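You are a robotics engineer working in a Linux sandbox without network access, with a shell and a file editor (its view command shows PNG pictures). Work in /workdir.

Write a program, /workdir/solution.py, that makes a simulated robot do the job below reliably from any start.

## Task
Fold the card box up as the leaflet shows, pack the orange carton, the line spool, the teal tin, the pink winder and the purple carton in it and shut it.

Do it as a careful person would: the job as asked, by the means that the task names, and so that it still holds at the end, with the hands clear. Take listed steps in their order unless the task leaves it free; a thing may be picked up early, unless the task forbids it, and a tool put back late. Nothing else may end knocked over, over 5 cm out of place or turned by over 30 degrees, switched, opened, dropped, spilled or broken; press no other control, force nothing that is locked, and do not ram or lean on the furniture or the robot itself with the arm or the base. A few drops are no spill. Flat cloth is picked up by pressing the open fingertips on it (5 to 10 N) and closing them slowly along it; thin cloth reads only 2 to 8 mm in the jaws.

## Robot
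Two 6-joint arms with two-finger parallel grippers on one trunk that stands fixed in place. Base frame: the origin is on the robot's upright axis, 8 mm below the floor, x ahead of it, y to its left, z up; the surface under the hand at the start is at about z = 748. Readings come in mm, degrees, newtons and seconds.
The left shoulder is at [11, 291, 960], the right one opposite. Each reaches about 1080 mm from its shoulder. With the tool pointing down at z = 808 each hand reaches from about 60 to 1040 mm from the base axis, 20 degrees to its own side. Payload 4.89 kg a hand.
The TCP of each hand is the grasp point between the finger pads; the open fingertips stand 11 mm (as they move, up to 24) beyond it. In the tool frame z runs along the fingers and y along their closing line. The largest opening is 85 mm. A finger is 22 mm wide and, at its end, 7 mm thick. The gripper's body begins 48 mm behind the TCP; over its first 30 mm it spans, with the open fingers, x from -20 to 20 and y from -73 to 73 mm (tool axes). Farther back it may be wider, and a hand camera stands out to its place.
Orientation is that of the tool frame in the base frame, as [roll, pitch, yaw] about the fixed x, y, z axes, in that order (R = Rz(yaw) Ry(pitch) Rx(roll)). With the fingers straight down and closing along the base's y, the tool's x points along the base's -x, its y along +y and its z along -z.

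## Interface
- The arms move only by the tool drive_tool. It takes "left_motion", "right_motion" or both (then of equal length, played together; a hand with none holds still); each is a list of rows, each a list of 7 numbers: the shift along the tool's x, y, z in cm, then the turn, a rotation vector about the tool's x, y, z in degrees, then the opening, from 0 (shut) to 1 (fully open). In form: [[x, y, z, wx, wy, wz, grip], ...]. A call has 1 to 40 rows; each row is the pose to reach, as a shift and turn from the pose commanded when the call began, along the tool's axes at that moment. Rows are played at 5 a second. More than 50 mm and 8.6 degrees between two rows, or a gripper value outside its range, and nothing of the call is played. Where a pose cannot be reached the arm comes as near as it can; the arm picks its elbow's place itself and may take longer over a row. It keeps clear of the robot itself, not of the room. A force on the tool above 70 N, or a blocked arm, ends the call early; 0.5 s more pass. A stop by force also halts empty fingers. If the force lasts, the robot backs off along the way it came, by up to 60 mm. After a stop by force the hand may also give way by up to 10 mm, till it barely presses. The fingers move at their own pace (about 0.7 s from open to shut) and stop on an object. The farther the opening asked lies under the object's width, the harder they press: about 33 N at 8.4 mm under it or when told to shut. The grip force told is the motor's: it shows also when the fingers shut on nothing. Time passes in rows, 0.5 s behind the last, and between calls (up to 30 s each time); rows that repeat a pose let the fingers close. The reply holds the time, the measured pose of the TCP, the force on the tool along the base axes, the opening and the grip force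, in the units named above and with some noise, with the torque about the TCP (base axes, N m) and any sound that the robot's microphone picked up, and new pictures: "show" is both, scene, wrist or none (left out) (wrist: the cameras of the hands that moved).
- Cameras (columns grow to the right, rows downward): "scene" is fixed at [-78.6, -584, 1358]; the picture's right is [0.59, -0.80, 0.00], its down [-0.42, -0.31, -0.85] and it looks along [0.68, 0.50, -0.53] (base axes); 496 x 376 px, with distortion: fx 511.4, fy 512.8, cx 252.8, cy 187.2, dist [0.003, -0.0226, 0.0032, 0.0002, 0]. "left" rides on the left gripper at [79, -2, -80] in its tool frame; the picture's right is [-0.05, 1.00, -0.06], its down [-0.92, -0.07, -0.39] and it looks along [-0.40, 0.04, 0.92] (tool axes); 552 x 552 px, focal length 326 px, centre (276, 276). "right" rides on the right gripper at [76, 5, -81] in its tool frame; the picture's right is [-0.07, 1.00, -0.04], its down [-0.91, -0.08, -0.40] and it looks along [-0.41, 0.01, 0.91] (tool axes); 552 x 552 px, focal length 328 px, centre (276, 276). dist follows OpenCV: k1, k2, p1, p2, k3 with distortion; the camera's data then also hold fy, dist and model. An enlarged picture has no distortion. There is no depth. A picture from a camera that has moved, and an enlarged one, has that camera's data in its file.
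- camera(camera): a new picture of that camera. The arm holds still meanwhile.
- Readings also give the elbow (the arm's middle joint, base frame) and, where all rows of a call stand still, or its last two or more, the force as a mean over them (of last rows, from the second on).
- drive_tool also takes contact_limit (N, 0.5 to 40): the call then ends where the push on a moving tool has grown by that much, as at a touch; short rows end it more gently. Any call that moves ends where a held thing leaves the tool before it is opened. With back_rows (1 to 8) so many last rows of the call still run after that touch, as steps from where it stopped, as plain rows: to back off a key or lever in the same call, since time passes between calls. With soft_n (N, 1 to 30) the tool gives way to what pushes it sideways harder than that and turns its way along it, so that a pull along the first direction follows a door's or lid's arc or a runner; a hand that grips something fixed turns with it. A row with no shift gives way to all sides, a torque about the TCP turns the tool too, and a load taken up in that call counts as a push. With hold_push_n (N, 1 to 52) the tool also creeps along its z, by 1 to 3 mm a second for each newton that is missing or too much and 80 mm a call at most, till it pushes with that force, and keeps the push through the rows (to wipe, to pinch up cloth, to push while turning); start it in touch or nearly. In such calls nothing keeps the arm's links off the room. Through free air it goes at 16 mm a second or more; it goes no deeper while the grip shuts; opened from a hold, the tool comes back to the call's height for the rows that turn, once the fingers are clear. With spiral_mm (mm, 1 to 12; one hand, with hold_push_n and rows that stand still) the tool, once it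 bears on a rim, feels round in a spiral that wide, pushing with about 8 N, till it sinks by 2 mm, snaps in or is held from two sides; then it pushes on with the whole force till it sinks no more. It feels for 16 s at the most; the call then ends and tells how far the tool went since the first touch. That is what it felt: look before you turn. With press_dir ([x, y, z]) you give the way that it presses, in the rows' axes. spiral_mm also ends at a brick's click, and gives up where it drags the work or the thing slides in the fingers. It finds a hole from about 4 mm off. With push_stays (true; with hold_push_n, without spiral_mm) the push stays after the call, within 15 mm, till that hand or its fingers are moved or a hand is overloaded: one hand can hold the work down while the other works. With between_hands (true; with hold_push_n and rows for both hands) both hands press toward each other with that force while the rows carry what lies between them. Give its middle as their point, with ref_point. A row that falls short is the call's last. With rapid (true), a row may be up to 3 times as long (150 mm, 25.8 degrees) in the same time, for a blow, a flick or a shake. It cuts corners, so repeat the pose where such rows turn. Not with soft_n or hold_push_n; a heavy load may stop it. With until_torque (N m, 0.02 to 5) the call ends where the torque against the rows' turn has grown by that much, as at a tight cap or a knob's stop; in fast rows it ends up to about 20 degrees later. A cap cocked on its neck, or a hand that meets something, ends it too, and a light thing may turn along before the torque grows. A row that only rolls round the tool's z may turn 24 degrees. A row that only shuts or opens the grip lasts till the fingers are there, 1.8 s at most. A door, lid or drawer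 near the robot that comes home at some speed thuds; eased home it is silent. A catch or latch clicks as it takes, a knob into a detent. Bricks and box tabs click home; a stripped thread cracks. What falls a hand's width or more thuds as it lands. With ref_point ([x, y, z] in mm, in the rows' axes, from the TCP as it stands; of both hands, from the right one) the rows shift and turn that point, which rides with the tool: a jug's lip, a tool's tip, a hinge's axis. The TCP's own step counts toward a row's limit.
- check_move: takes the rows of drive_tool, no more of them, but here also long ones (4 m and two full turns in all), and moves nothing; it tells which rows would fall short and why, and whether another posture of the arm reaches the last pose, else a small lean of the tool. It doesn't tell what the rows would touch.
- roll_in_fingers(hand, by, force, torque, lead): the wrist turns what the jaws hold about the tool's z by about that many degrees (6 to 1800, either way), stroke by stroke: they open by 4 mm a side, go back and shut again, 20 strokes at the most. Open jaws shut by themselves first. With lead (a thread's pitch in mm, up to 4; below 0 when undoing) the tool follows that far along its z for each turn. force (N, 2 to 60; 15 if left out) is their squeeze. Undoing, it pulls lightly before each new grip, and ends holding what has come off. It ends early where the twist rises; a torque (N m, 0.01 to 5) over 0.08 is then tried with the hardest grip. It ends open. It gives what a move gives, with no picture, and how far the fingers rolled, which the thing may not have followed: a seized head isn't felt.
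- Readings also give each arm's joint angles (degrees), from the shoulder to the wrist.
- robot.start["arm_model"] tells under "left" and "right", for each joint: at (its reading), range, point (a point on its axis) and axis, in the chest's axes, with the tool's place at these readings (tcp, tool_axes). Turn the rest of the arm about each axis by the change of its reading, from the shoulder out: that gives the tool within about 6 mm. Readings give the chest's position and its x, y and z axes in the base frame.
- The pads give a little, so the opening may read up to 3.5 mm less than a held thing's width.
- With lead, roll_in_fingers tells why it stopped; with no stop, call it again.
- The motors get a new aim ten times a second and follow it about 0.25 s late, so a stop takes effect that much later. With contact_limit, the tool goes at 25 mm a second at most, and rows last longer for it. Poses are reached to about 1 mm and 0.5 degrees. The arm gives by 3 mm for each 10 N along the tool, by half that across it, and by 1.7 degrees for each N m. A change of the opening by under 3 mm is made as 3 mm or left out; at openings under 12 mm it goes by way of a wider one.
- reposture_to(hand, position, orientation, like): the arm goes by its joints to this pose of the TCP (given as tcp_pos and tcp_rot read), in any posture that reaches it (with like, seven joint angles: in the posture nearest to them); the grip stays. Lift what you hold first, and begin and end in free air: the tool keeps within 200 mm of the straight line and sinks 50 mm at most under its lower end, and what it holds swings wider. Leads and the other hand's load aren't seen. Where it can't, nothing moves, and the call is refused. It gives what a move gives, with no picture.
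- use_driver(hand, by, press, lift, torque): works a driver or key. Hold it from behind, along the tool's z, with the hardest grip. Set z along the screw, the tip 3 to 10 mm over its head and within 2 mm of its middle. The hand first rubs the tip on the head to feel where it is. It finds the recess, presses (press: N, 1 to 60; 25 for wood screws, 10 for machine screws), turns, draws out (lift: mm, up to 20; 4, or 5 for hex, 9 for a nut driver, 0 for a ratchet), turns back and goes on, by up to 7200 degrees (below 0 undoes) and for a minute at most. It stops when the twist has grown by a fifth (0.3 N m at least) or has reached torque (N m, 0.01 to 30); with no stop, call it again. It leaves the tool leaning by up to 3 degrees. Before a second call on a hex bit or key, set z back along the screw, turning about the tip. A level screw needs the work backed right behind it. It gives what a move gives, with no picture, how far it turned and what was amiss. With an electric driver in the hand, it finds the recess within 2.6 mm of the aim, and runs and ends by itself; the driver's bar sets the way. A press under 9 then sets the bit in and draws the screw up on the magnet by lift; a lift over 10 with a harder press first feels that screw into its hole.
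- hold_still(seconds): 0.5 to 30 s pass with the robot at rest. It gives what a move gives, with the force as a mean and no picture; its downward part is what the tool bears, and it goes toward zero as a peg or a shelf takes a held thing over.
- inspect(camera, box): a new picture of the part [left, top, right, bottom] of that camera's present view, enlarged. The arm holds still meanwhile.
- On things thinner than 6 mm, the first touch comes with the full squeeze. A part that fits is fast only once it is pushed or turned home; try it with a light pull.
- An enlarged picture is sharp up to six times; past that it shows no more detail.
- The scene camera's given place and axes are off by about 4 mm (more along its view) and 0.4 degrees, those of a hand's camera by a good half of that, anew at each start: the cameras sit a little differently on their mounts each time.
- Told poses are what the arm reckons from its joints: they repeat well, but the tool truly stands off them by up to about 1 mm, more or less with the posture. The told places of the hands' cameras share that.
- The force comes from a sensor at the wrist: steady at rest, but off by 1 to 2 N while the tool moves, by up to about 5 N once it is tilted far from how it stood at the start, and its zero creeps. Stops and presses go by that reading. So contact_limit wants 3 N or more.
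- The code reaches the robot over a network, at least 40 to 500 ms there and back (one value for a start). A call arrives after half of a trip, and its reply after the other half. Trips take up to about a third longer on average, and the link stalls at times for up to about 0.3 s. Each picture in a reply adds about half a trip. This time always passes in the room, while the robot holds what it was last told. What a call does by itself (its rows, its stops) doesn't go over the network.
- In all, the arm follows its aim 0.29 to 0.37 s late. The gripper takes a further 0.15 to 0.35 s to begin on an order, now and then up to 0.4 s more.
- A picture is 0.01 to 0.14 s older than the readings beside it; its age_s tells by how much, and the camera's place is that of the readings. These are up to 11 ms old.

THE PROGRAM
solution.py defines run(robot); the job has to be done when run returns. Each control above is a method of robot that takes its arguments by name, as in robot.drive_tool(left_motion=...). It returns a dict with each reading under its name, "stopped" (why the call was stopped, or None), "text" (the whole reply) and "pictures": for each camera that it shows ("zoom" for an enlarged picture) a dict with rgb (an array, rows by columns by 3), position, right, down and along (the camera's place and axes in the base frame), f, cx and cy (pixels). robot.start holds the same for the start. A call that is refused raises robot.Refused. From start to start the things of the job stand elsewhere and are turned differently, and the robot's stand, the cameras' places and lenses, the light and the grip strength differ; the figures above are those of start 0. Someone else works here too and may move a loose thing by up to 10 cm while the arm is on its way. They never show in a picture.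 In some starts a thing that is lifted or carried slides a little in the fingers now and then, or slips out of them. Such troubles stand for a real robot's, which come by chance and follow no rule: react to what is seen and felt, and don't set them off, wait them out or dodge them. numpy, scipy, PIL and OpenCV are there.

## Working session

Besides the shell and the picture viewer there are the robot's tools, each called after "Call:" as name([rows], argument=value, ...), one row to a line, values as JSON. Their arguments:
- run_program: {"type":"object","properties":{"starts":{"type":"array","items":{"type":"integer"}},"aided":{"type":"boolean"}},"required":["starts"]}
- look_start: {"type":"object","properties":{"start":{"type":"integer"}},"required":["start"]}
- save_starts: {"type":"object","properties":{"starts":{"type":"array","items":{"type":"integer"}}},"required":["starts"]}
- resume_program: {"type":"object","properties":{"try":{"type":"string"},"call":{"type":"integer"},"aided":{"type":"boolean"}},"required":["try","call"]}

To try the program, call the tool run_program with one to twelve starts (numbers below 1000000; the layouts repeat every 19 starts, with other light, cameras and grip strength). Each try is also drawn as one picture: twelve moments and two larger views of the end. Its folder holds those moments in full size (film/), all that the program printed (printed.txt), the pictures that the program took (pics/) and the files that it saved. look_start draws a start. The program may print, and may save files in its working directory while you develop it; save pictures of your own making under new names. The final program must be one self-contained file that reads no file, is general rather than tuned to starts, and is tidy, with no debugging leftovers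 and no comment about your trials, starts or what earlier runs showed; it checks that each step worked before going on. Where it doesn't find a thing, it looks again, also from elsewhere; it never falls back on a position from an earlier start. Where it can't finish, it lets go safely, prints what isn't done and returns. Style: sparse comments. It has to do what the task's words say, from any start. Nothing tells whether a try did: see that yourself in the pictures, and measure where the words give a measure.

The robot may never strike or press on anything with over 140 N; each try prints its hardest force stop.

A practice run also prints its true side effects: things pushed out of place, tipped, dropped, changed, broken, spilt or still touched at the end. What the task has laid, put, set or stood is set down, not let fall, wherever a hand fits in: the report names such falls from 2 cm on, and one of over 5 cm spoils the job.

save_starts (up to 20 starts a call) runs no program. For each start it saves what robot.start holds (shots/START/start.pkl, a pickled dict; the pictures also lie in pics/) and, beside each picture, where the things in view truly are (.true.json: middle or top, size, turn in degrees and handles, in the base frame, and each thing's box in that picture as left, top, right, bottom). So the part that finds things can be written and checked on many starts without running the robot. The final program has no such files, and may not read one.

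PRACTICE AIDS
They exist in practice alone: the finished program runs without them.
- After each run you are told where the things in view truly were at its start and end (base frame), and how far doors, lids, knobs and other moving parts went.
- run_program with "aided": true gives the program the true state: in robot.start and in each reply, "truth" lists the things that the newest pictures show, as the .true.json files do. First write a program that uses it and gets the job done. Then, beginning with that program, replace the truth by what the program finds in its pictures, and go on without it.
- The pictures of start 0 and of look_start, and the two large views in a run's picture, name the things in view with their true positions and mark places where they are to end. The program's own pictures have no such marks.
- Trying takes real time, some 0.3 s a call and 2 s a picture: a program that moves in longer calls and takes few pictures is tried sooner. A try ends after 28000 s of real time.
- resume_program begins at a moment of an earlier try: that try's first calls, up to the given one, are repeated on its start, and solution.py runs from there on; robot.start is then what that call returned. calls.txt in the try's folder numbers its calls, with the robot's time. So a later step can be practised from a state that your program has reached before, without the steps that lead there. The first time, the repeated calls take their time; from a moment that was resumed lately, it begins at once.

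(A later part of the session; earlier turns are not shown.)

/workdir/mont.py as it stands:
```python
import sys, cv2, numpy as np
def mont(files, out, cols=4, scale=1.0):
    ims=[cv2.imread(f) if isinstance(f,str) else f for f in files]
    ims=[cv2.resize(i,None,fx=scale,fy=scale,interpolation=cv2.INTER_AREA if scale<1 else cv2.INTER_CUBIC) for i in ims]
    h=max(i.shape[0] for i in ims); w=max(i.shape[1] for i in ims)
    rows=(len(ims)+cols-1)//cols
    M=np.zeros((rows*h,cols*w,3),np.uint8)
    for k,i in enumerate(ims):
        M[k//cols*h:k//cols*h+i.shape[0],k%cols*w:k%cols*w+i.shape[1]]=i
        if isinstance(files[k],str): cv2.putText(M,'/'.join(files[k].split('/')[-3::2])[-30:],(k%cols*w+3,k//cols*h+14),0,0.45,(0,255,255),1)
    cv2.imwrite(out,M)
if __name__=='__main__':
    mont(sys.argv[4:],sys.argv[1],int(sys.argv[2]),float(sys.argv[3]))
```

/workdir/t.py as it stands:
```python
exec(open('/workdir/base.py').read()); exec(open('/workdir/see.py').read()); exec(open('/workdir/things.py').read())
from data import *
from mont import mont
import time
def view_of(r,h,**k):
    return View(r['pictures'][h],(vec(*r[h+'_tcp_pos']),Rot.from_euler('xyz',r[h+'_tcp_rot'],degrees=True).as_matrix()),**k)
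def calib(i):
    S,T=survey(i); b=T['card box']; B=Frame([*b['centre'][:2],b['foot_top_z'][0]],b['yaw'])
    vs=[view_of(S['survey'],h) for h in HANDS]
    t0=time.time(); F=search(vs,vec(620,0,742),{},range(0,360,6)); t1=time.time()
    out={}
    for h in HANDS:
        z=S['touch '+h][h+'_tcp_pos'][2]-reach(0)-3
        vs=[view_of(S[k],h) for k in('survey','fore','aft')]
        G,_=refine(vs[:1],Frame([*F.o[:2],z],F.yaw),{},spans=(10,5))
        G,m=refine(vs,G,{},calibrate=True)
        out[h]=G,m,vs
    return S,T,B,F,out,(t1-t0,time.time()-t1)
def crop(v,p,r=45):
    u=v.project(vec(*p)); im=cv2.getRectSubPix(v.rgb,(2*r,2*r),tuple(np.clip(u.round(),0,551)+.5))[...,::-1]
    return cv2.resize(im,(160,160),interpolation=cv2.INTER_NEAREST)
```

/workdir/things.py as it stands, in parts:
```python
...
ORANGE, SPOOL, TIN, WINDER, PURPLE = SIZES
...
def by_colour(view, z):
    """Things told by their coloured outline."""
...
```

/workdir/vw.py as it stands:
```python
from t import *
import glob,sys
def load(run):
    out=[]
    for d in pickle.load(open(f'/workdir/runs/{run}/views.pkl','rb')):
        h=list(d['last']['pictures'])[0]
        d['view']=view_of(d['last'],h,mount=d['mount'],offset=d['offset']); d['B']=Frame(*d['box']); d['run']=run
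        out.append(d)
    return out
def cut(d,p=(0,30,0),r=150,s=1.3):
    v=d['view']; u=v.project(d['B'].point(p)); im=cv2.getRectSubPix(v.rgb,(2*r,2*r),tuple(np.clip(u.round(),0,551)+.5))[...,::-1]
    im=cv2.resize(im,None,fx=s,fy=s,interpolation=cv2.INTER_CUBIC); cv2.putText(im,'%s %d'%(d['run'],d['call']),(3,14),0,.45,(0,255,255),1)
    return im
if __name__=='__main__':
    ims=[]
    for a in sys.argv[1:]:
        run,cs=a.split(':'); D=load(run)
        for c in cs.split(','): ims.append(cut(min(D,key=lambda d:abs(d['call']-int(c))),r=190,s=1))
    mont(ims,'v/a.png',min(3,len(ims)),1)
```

```bash
cd /workdir && F='s/ (FW|IW|WT|[LR]FE|[LR]BE|[LR]S|[LR]LW|LF|BW)=[0-9]+//g'; for a in "1 37 46" "5 274 281" "8 323 330" "8 336 343" "11 264 271" "10 284 311" "8 23 30"; do set -- $a; echo "-- $1"; ./cl 039_start$1 $2 $3 210 | sed -E "$F" | grep -v "fit True\|MISSED\|retreat" | cut -c1-170; done
```

```text
-- 1
37 grasp R[-184.7,-0.7,45.8] F[0,0,0] w64.8/0
38 lower R[-184.2,-0.6,7.4] F[0,0,0] w64.8/0
39 grasp R[-184.7,0.1,7.3] F[-0,-0,-0] w44.8/17
40 carry R[-184.5,-0.7,54.8] F[0,-0,-1] w44.8/17
41 carry R[-154.9,-148.7,52.9] F[0,1,0] w41.6/0
   ! stopped in row 7 (right hand): the held thing left the tool; the commanded pose is now the measured one
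44 travel R[-184.0,0.1,74.9] F[0,0,-0] w85.0/0 |  box[-1,-1,2] -0.3
45 travel L[101.3,182.3,390.0] F[0,0,-1] w85.0/0 R[-83.9,-101.7,389.7] F[-0,1,-1] w85.0/0 |  box[-1,-1,2] -0.3
46 travel L[189.2,314.8,329.5] F[-0,-1,-1] w85.0/0 R[-173.1,-236.3,329.7] F[1,0,0] w85.0/0 |  box[-1,-1,2] -0.3
-- 5
274 grasp R[173.2,-121.8,7.0] F[-0,-1,-0] w26.4/11
275 grasp R[173.2,-121.8,7.0] F[-0,-0,-0] w26.0/20
276 carry R[173.1,-121.9,54.8] F[0,-0,-1] w26.0/20
277 carry R[90.1,-59.1,53.9] F[0,-1,0] w15.5/0 | box[-1,-0,2] -0.3
   ! stopped in row 8 (right hand): the held thing left the tool; the commanded pose is now the measured one
280 travel R[279.8,38.0,169.7] F[0,-0,-0]
281 travel L[-25.7,75.1,202.4] F[-1,-1,-1] w85.2/0 | box[-1,-0,2] -0.3
   things 
-- 8
323 grasp R[319.8,218.8,7.6] F[0,1,-1] w46.0/14
324 grasp R[319.8,218.8,7.6] F[1,1,-1] w45.6/24
325 carry R[319.6,218.6,55.4] F[0,0,-1] w45.6/24
326 carry R[314.4,-8.4,53.4] F[0,0,-0] w35.2/0 | box[-0,1,2] 0.2
   ! stopped in row 15 (right hand): the held thing left the tool; the commanded pose is now the measured one
329 travel R[278.3,41.4,169.7] F[0,-0,-0]
330 travel L[8.9,81.0,202.5] F[1,0,0] w85.2/0 | box[-0,1,2] 0.2
   things oran[-33,35,14 y0 e1,-0] line[-55,-10,12 e0,0] teal[-10,-14,14 e-0,0] pink[62,4,13 y0 e0,1]
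-- 8
336 grasp R[320.6,38.8,7.8] F[0,0,-1] w46.4/5
337 grasp R[320.6,38.8,7.6] F[0,1,-2] w46.0/15
338 carry R[320.5,38.7,54.5] F[-0,0,-2] w46.0/15
339 carry R[223.4,22.6,54.0] F[0,0,-1] w40.4/0 | box[-0,0,2] 0.3
   ! stopped in row 5 (right hand): the held thing left the tool; the commanded pose is now the measured one
342 travel R[278.1,41.1,169.8] F[-1,0,-1]
343 travel L[-26.7,74.9,202.6] F[1,-0,1] w85.2/0 | box[-0,0,2] 0.3
   things oran[-32,36,14 y0 e0,-0] line[-55,-9,12 e-0,0] teal[-10,-13,14 e-0,-0] pink[63,4,13 y0 unseen]
-- 11
264 lower R[239.8,155.8,7.1] F[-0,0,0] w39.2/0
265 grasp R[239.6,155.9,7.3] F[0,0,-0] w19.1/20
266 carry R[239.6,155.6,54.6] F[0,-0,-1] w19.1/20
267 carry R[207.6,2.6,53.6] F[1,0,0] w15.5/0 | box[-1,0,2] -0.4
   ! stopped in row 23 (right hand): the held thing left the tool; the commanded pose is now the measured one
270 travel R[279.7,36.3,169.6] F[0,0,-0]
271 travel L[9.0,80.9,202.8] F[-0,-0,0] w85.0/0 | box[-1,0,2] -0.4
   things oran[-31,33,13 y0 e1,1] line[-54,-12,13 e1,0] teal[-8,-14,14 e-1,0]
-- 10
284 grasp R[265.5,285.3,44.8] F[0,-0,0] w38.9/0
285 lower R[265.5,285.8,7.3] F[-1,-0,1] w38.9/0
286 grasp R[265.5,286.0,7.2] F[-0,-0,0] w18.7/19
287 carry R[265.4,285.9,54.6] F[-0,-0,0] w18.7/19
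288 carry R[64.4,1.6,54.4] F[-0,-0,0] w18.7/19 | box[-2,1,2] -0.8
   things oran[-36,36,14 y0 unseen] line[-53,-11,13 unseen] teal[-8,-10,14 unseen] pink[64,2,58 y0 TILT1 e0,-2]
289 set_down R[64.3,2.6,48.4] F[-0,-0,1] w18.7/19
290 set_down R[64.2,2.8,9.6] F[-0,0,1] w18.7/19
   ! stopped in row 14 (right hand): touch
291 set_down R[64.1,2.6,9.9] F[-1,-1,1] w24.8/0
292 set_down R[64.1,2.6,62.9] F[-0,-0,0] w25.2/0
293 travel R[-39.2,63.8,203.1] F[0,-1,0] w85.3/0 | box[1,1,2] 0.2
   things oran[-36,36,14 y0 e1,-1] line[-53,-11,13 e0,-1] teal[-8,-9,14 e1,-1] pink[64,3,13 y0 unseen]
294 travel R[277.8,34.9,171.2] F[0,-1,1]
295 travel L[10.3,81.5,202.6] F[1,-0,-1] w85.0/0 | box[-2,2,2] 0.0
   things oran[-36,35,14 y0 e1,0] line[-52,-12,13 e1,0] teal[-7,-10,14 e0,0] pink[65,3,13 y0 unseen]
296 travel L[-172.1,79.8,390.9] F[0,-0,-1] w85.0/0 R[167.1,76.1,389.1] F[0,-0,0] w85.0/0 | box[-1,1,2] 0.3
297 travel L[-282.7,42.5,170.1] F[0,0,-0]
298 travel R[63.6,1.4,78.3] F[-0,-0,1] w85.0/0 | box[-1,1,2] 0.3
   things oran[-36,35,14 y0 unseen] line[-52,-12,13 e0,-0] teal[-7,-10,14 e1,-0] pink[65,3,13 y0 e-0,1]
299 grasp R[65.1,4.1,48.9] F[-1,-0,0] w31.7/0
300 lower R[65.0,4.0,33.8] F[-0,0,1] w31.7/0
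   ! stopped in row 6 (right hand): touch
303 travel R[278.7,35.2,168.6] F[0,-0,0]
304 travel L[-25.4,74.8,202.7] F[0,-1,-1] w85.0/0 | box[3,1,2] 0.3
   things oran[-35,35,14 y0 e-0,-0] line[-52,-11,13 e0,0] teal[-6,-10,14 e-0,0] pink[65,3,13 y0 unseen]
== step 15 pack the purple carton call 304
305 travel L[-267.0,-29.2,75.4] F[0,-0,-1] w85.0/0 | box[-0,1,2] 0.1
   things oran[-35,35,14 y0 unseen] line[-52,-11,13 unseen] teal[-6,-10,14 unseen] pink[65,3,13 y0 unseen]
306 grasp L[-269.0,-27.4,45.4] F[0,-0,-0] w64.1/0
307 lower L[-269.0,-27.2,6.7] F[-0,0,-1] w64.1/0
308 grasp L[-268.9,-27.1,7.2] F[-0,-0,-1] w42.8/5
309 grasp L[-268.9,-27.1,7.7] F[-0,-0,-1] w42.5/17
310 carry L[-268.9,-27.4,55.1] F[0,0,-1] w42.5/16
311 carry L[32.9,-8.2,54.7] F[-0,-0,-1] w42.5/17 | box[-0,1,2] 0.1
   things oran[-35,35,14 y0 unseen] line[-52,-11,13 unseen] teal[-6,-10,14 unseen] pink[65,3,13 y0 unseen] purp[34,-9,58 y0 e-1,0]
-- 8
23 travel L[-197.1,170.2,74.8] F[-0,-1,0] w85.2/0 |  box[-1,-1,2] -0.1
24 grasp L[-196.3,169.9,44.9] F[0,0,0] w45.2/0
25 lower L[-196.4,170.3,6.9] F[0,-0,1] w45.2/0
26 grasp L[-196.1,170.4,6.6] F[0,-0,0] w22.4/0
27 grasp L[-196.1,170.4,6.4] F[-0,-1,-0] w18.5/0
28 grasp L[-196.2,170.3,7.3] F[0,-0,-0] w14.4/0
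29 carry L[-196.7,169.8,54.5] F[0,-1,0] w14.4/0
```

```bash
cd /workdir && ./cl 039_start2 59 80 150 | grep -v "things\|angle"; python3 vw.py 039_start10:293,295 039_start1:300; ls runs/039_start1/pics | sed -n '1,60p' | grep png | tr '\n' ' '
```

```text
59 travel R[-39.8,64.2,202.2] F[-1,1,0] w85.2/0 | LBE=-39 LFE=-39 RBE=-39 RS=93 box[-1,0,1] -0.0
   fit True like 1.00/0.73 at 558,93,744 270 back 0 err 0.2,-1.3,-0.1
== step 3 turn two ears in call 59
60 travel R[281.6,2.5,169.3] F[-0,1,-0]
61 travel L[-34.9,0.7,50.3] F[1,-0,1] w30.0/0
62 lower L[-34.7,-0.1,13.0] F[1,0,1] w30.0/0
63 press L[-34.8,1.3,6.4] F[1,-8,49] w31.5/9
64 travel l[-34.8,1.3,6.4] F[1,-8,49] w31.5/9 R[126.0,55.1,50.6] F[-0,1,-1]
65 turn_ears l[-34.8,1.4,6.4] F[1,-7,49] w31.5/9 R[127.5,57.4,9.0] F[0,1,0]
66 turn_ears l[-34.8,1.6,6.3] F[1,-7,49] w31.2/9 R[73.3,28.9,5.3] F[-1,1,0]
67 turn_ears l[-34.8,1.7,6.3] F[1,-7,49] w31.2/8 R[67.3,79.5,54.8] F[-0,1,-1]
68 travel l[-34.8,1.7,6.3] F[1,-7,49] w31.2/8 R[128.2,-56.5,49.7] F[-0,1,0]
69 turn_ears l[-34.8,1.7,6.3] F[1,-7,50] w31.2/8 R[127.2,-56.7,8.6] F[-0,1,0]
70 turn_ears l[-35.6,6.2,5.8] F[1,1,46] w32.0/8 R[72.3,-28.1,5.7] F[-1,-0,-0]
71 turn_ears l[-35.6,6.2,5.8] F[1,1,45] w32.0/8 R[66.6,-78.6,55.1] F[-1,1,-1]
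72 right_side l[-35.5,6.1,5.7] F[2,2,46] w32.0/8 R[123.9,0.2,25.9] F[-0,1,0]
73 right_side l[-35.5,6.0,5.8] F[2,2,46] w32.0/8 R[105.7,-0.3,25.3] F[10,-0,1]
74 right_side l[-35.6,5.9,5.8] F[2,2,45] w32.0/8 R[127.0,0.5,59.7] F[-0,1,-0]
75 release L[-36.5,0.2,50.5] F[1,-0,0] w55.5/0
76 travel L[-278.3,5.9,169.9] F[-1,-0,-0]
77 travel R[-39.9,64.1,202.9] F[0,1,-0] w85.2/0 | LBE=-39 LFE=-39 RBE=95 RFE=72 RS=92 box[-1,15,1] 8.9
   fit False like 0.05/0.07 at 558,93,744 270 back 0 err -0.8,14.7,8.9
78 travel L[-168.7,44.2,389.9] F[-0,-0,-0] w84.8/0 R[171.9,42.9,389.3] F[-1,1,-0] w85.2/0 | LBE=-39 LFE=-39 RBE=95 RFE=72 RS=92 box[-1,15,1] 8.9
79 travel L[-278.8,4.9,169.6] F[0,0,0]
80 travel R[-17.5,97.0,202.9] F[0,1,-0] w85.2/0 | LBE=-39 RBE=95 RS=92 box[-1,15,1] 8.9
   fit True like 0.99/0.67 at 574,95,744 279 back 0 err 0.5,-1.2,0.3
   MISSED 80 turn_ears (1,) an ear does not stay in
000_left.png 000_right.png 000_scene.png 001_left.png 001_right.png 002_left.png 002_right.png 004_left.png 004_right.png 005_left.png 005_right.png 017_right.png 020_left.png 035_left.png 052_right.png 062_right.png 063_left.png 063_right.png 065_left.png 065_right.png 066_left.png 066_right.png 068_left.png 068_right.png 069_left.png 069_right.png 071_left.png 071_right.png 072_left.png 072_right.png 
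```

View /workdir/v/a.png

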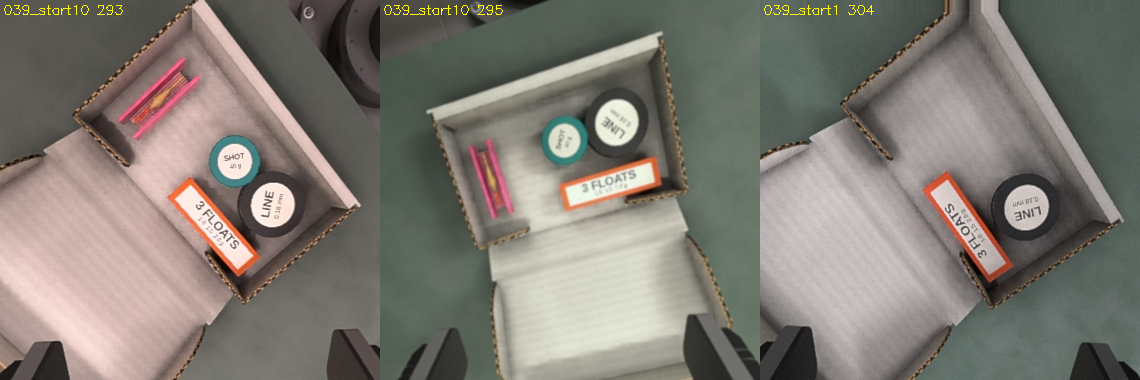

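```bash
cd /workdir && for r in 0 1 2 4 5 6 8 9 10 11; do grep -E "^[0-9]+ t[0-9]+ roll_front|click" runs/039_start$r/log.txt | sed -n '2p;6,10p' | sed -E 's/^[0-9]+ t[0-9]+ roll_front//; s/ w-?[0-9.]+\/[0-9]+//g; s/ l\[[^]]*\] F\[[^]]*\]//; s/([LRr])\[-?[0-9.]+,/\1[/g; s/F\[-?[0-9]+,/F[/g; s/ +! heard: click, click.*/ CLICK/' | tr '\n' ';' | cut -c1-250; echo; done
cat > /tmp/s.py <<'E'
import sys; sys.path.insert(0,'/workdir')
from vw import *
D=load('039_start10')
for d in D:
    if d['call'] in (293,295,304):
        print(d['call'],[(round(t.scale,2),round(t.doubt,2)) for t in by_colour(d['view'],d['B'].o[2]+3) if t.name==WINDER], d['truth']['pink winder']['size'])
E
python3 /tmp/s.py; python3 mont.py v/a.png 3 0.9 runs/039_start1/pics/062_right.png runs/039_start1/pics/063_right.png runs/039_start1/pics/065_right.png
```

```text
 R[-59.4,40.9] F[-4,30]; L[-31.5,9.6] F[24,0] r[-62.8,39.2] F[-13,27]; L[-43.3,9.8] F[18,2] r[-62.3,39.5] F[-13,28]; L[-45.1,10.2] F[30,4] r[-63.8,39.2] F[-18,27]; CLICK; L[-48.3,10.4] F[38,4] r[-67.1,39.4] F[-26,28];

 R[-60.2,40.6] F[-5,29]; L[-33.8,9.2] F[18,0] r[-62.6,39.1] F[-13,25]; L[-42.0,8.6] F[-0,0]; CLICK; R[-60.3,41.6] F[0,-2]; R[-59.4,39.9] F[-3,25];

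 R[-59.1,41.2] F[-4,21]; L[-32.2,9.7] F[22,1] r[-62.4,39.3] F[-13,21]; L[-44.1,10.0] F[17,1] r[-62.1,39.5] F[-12,22]; L[-46.4,10.1] F[27,1] r[-64.2,39.4] F[-18,22]; L[-49.6,10.1] F[35,1] r[-67.0,39.5] F[-26,22]; L[-49.4,8.0] F[24,12] r[-67.0,39.5] F[

 R[-58.7,41.3] F[-4,25]; L[-32.2,10.3] F[21,0] r[-61.7,39.8] F[-13,23]; L[-45.0,10.9] F[16,0] r[-62.1,40.3] F[-14,23]; L[-46.4,11.1] F[27,1] r[-63.7,40.2] F[-17,23]; L[-49.1,11.0] F[34,2] r[-66.2,40.1] F[-24,24]; CLICK;

 R[-58.9,41.7] F[-6,27]; L[-31.8,9.1] F[23,0] r[-61.7,39.0] F[-14,22]; L[-44.4,9.0] F[16,0] r[-61.8,39.3] F[-14,23]; L[-46.6,9.4] F[27,0] r[-63.9,39.4] F[-19,22]; L[-49.4,9.5] F[35,0] r[-66.3,39.3] F[-26,23]; L[-49.5,8.9] F[27,12] r[-66.4,39.3] F[-25

 R[-58.8,41.2] F[-9,32]; L[-32.6,9.9] F[22,0] r[-60.8,39.8] F[-15,33]; L[-42.8,10.3] F[25,1] r[-60.5,40.1] F[-13,32]; L[-45.4,10.1] F[33,1] r[-62.5,40.0] F[-21,33]; L[-48.2,10.1] F[43,2] r[-65.4,40.1] F[-31,33]; L[-48.2,9.8] F[34,16] r[-65.5,40.1] F[

 R[-58.4,41.7] F[-6,26]; L[-32.7,10.6] F[23,1] r[-62.6,39.2] F[-14,22]; L[-43.5,10.5] F[22,1] r[-61.8,39.6] F[-13,22]; L[-46.4,10.7] F[30,1] r[-64.3,39.6] F[-20,23]; L[-49.3,10.5] F[37,3] r[-67.1,39.9] F[-28,24]; L[-49.5,9.1] F[29,14] r[-67.2,39.9] F

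 R[-58.9,41.7] F[-8,22]; L[-32.1,9.5] F[21,0] r[-61.7,39.6] F[-13,21]; L[-43.5,9.6] F[19,-0] r[-60.9,40.0] F[-11,21]; L[-46.4,9.7] F[28,1] r[-63.3,39.8] F[-18,23]; L[-48.9,9.9] F[34,0] r[-66.2,40.0] F[-26,23]; L[-49.2,9.3] F[26,14] r[-66.2,40.0] F[-2

 R[-58.7,41.1] F[-4,24]; L[-31.4,10.1] F[23,0] r[-61.9,39.6] F[-14,22]; L[-44.0,10.3] F[20,1] r[-61.9,39.9] F[-14,24]; L[-45.6,10.3] F[29,2] r[-63.7,39.9] F[-18,24]; L[-48.6,10.4] F[36,2] r[-66.3,40.1] F[-25,24]; CLICK;

 R[-58.8,41.5] F[-2,29]; L[-33.2,9.5] F[22,-0] r[-62.0,39.3] F[-14,25]; L[-43.1,9.4] F[22,-0] r[-60.8,39.8] F[-10,25]; L[-45.8,9.6] F[31,0] r[-63.4,39.9] F[-18,25]; L[-49.4,9.8] F[39,-0] r[-66.9,39.9] F[-28,25]; L[-49.6,8.9] F[31,15] r[-67.0,39.9] F[

293 [] [19.0, 66.0, 18.0]
295 [] [19.0, 66.0, 18.0]
304 [] [19.0, 66.0, 18.0]
```

View /workdir/v/a.png

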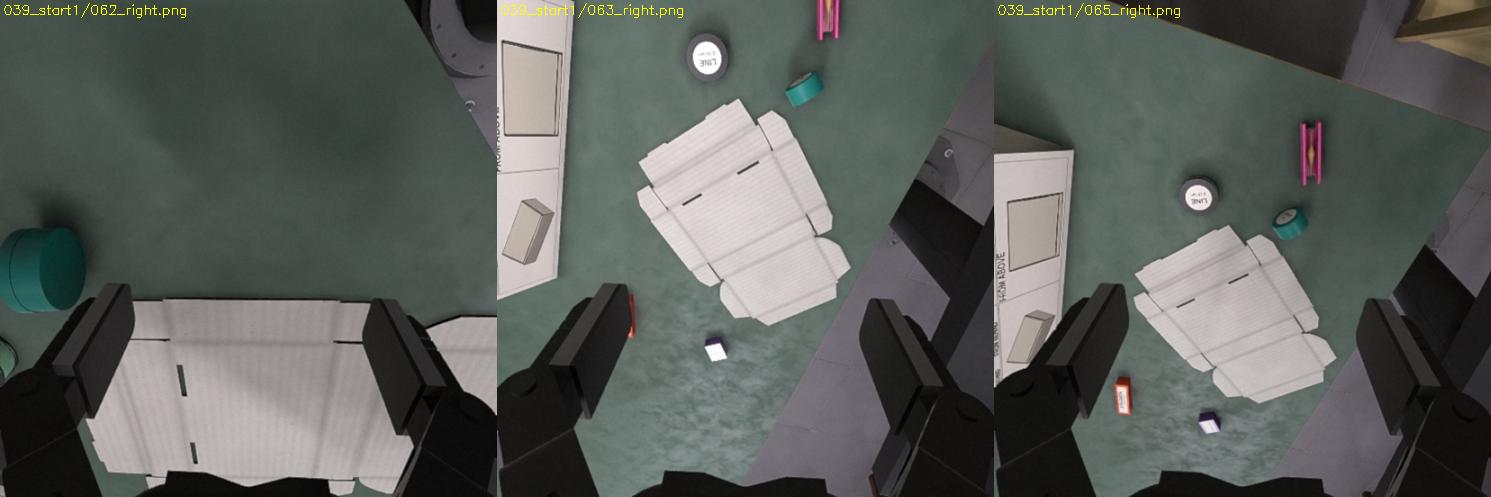

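```bash
cd /workdir && for r in 0 1 2 4 5 6 8 9 10 11; do grep -B1 "heard" runs/039_start$r/log.txt | grep -v '^--' | sed -E 's/ w-?[0-9.]+\/[0-9]+//g; s/ t[0-9]+//; s/ \/ st.*//; s/\|.*//' | tr '\n' ' ' | cut -c1-220; echo; done; ./cl 039_start1 189 203 110; python3 - <<'E'
import pickle
d=pickle.load(open('/workdir/runs/039_start1/views.pkl','rb'))[-1]
print([k for k in d['last'] if not k.startswith(('left','right'))]); print(d['truth']['teal tin'])
E
```

```text
175 roll_front L[1.7,-45.1,10.2] F[-2,30,4] r[2.8,-63.8,39.2] F[-1,-18,27]    ! heard: click, click 

178 roll_front L[0.2,-42.0,8.6] F[1,-0,0]    ! heard: click, click 

167 roll_front L[1.3,-49.4,8.0] F[-2,24,12] r[2.7,-67.0,39.5] F[-1,-26,22]    ! heard: click, click 

168 roll_front L[1.6,-49.1,11.0] F[-2,34,2] r[2.6,-66.2,40.1] F[-2,-24,24]    ! heard: click, click 

189 roll_front L[2.1,-49.5,8.9] F[-6,27,12] r[3.1,-66.4,39.3] F[1,-25,22]    ! heard: click, click 

177 roll_front L[0.3,-48.2,9.8] F[-3,34,16] r[2.1,-65.5,40.1] F[-1,-30,32]    ! heard: click, click 

187 roll_front L[2.3,-49.5,9.1] F[-2,29,14] r[3.0,-67.2,39.9] F[1,-27,23]    ! heard: click, click 

177 roll_front L[2.8,-49.2,9.3] F[-2,26,14] r[1.9,-66.2,40.0] F[-2,-25,22]    ! heard: click, click 

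155 roll_front L[2.2,-48.6,10.4] F[-3,36,2] r[2.6,-66.3,40.1] F[0,-25,24]    ! heard: click, click 

138 roll_front L[1.0,-49.6,8.9] F[-3,31,15] r[2.2,-67.0,39.9] F[1,-28,25]    ! heard: click, click 

189 roll_front l[1.4,19.5,8.5] F[-3,1,39] w52.1/10 R[-0.7,-60.3,41.6] F[1,0,-2]
   ! stops so far: 1, the hardest at 70 N
190 roll_front l[1.4,19.6,8.5] F[-2,1,39] w52.1/10 R[-0.7,-59.4,39.9] F[-4,-3,25]
   ! stops so far: 1, the hardest at 70 N
191 release L[-0.3,23.1,39.6] F[1,-1,0] w75.2/0 r[-0.4,-59.6,39.6] F[-5,-3,26]
   ! stops so far: 1, the hardest at 70 N
192 roll_front L[-0.6,-25.7,76.7] F[1,-1,0] r[-0.3,-59.7,39.6] F[-5,-3,26]
   ! stops so far: 1, the hardest at 70 N
193 roll_front L[-0.9,-13.8,26.9] F[1,-1,0] r[-0.1,-59.6,39.6] F[-5,-3,26]
   ! stops so far: 1, the hardest at 70 N
194 roll_front L[-0.9,-26.7,9.7] F[1,-1,0] r[0.3,-59.5,39.6] F[-5,-3,26]
   ! stops so far: 1, the hardest at 70 N
195 roll_front L[-0.6,-40.6,11.2] F[-0,1,-1] r[0.3,-59.5,39.6] F[-4,-3,26]
   ! stops so far: 1, the hardest at 70 N
196 roll_front L[0.7,-43.7,10.9] F[-1,19,0] r[1.1,-61.7,39.6] F[-2,-9,24]
   ! stops so far: 1, the hardest at 70 N
197 roll_front L[1.2,-46.7,11.3] F[-1,29,3] r[1.8,-64.3,39.5] F[-1,-17,23]
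   ! stops so far: 1, the hardest at 70 N
198 roll_front L[1.9,-49.8,11.2] F[-1,37,4] r[2.6,-67.1,39.6] F[1,-25,23]
   ! stops so far: 1, the hardest at 70 N
199 roll_front L[2.1,-49.7,9.3] F[-1,28,14] r[2.6,-67.2,39.6] F[1,-25,23]
   ! stops so far: 1, the hardest at 70 N
200 roll_front L[-0.4,-10.0,46.5] F[1,-2,-0] r[2.2,-62.5,39.8] F[0,-10,26]
   ! stops so far: 1, the hardest at 70 N
201 travel L[-90.3,314.4,170.3] F[1,-0,-1] r[2.1,-62.3,39.8] F[0,-10,25]
   ! stops so far: 1, the hardest at 70 N
202 roll_front R[-0.1,-60.4,55.5] F[1,0,-1]
   ! stops so far: 1, the hardest at 70 N
203 roll_front R[0.2,-59.4,40.7] F[-5,2,24]
   ! stops so far: 1, the hardest at 70 N
== step 7 raise the back wall call 203
['stopped', 'text', 'time', 'chest position', 'chest axes', 'stops so far', 'truth', 'pictures']
{'name': 'teal tin', 'centre': [483.0, -371.0, 762.0], 'size': [45.0, 45.0, 21.0], 'yaw': -155.0, 'tilt': 88, 'foot_top_z': [735.0, 789.0]}
```

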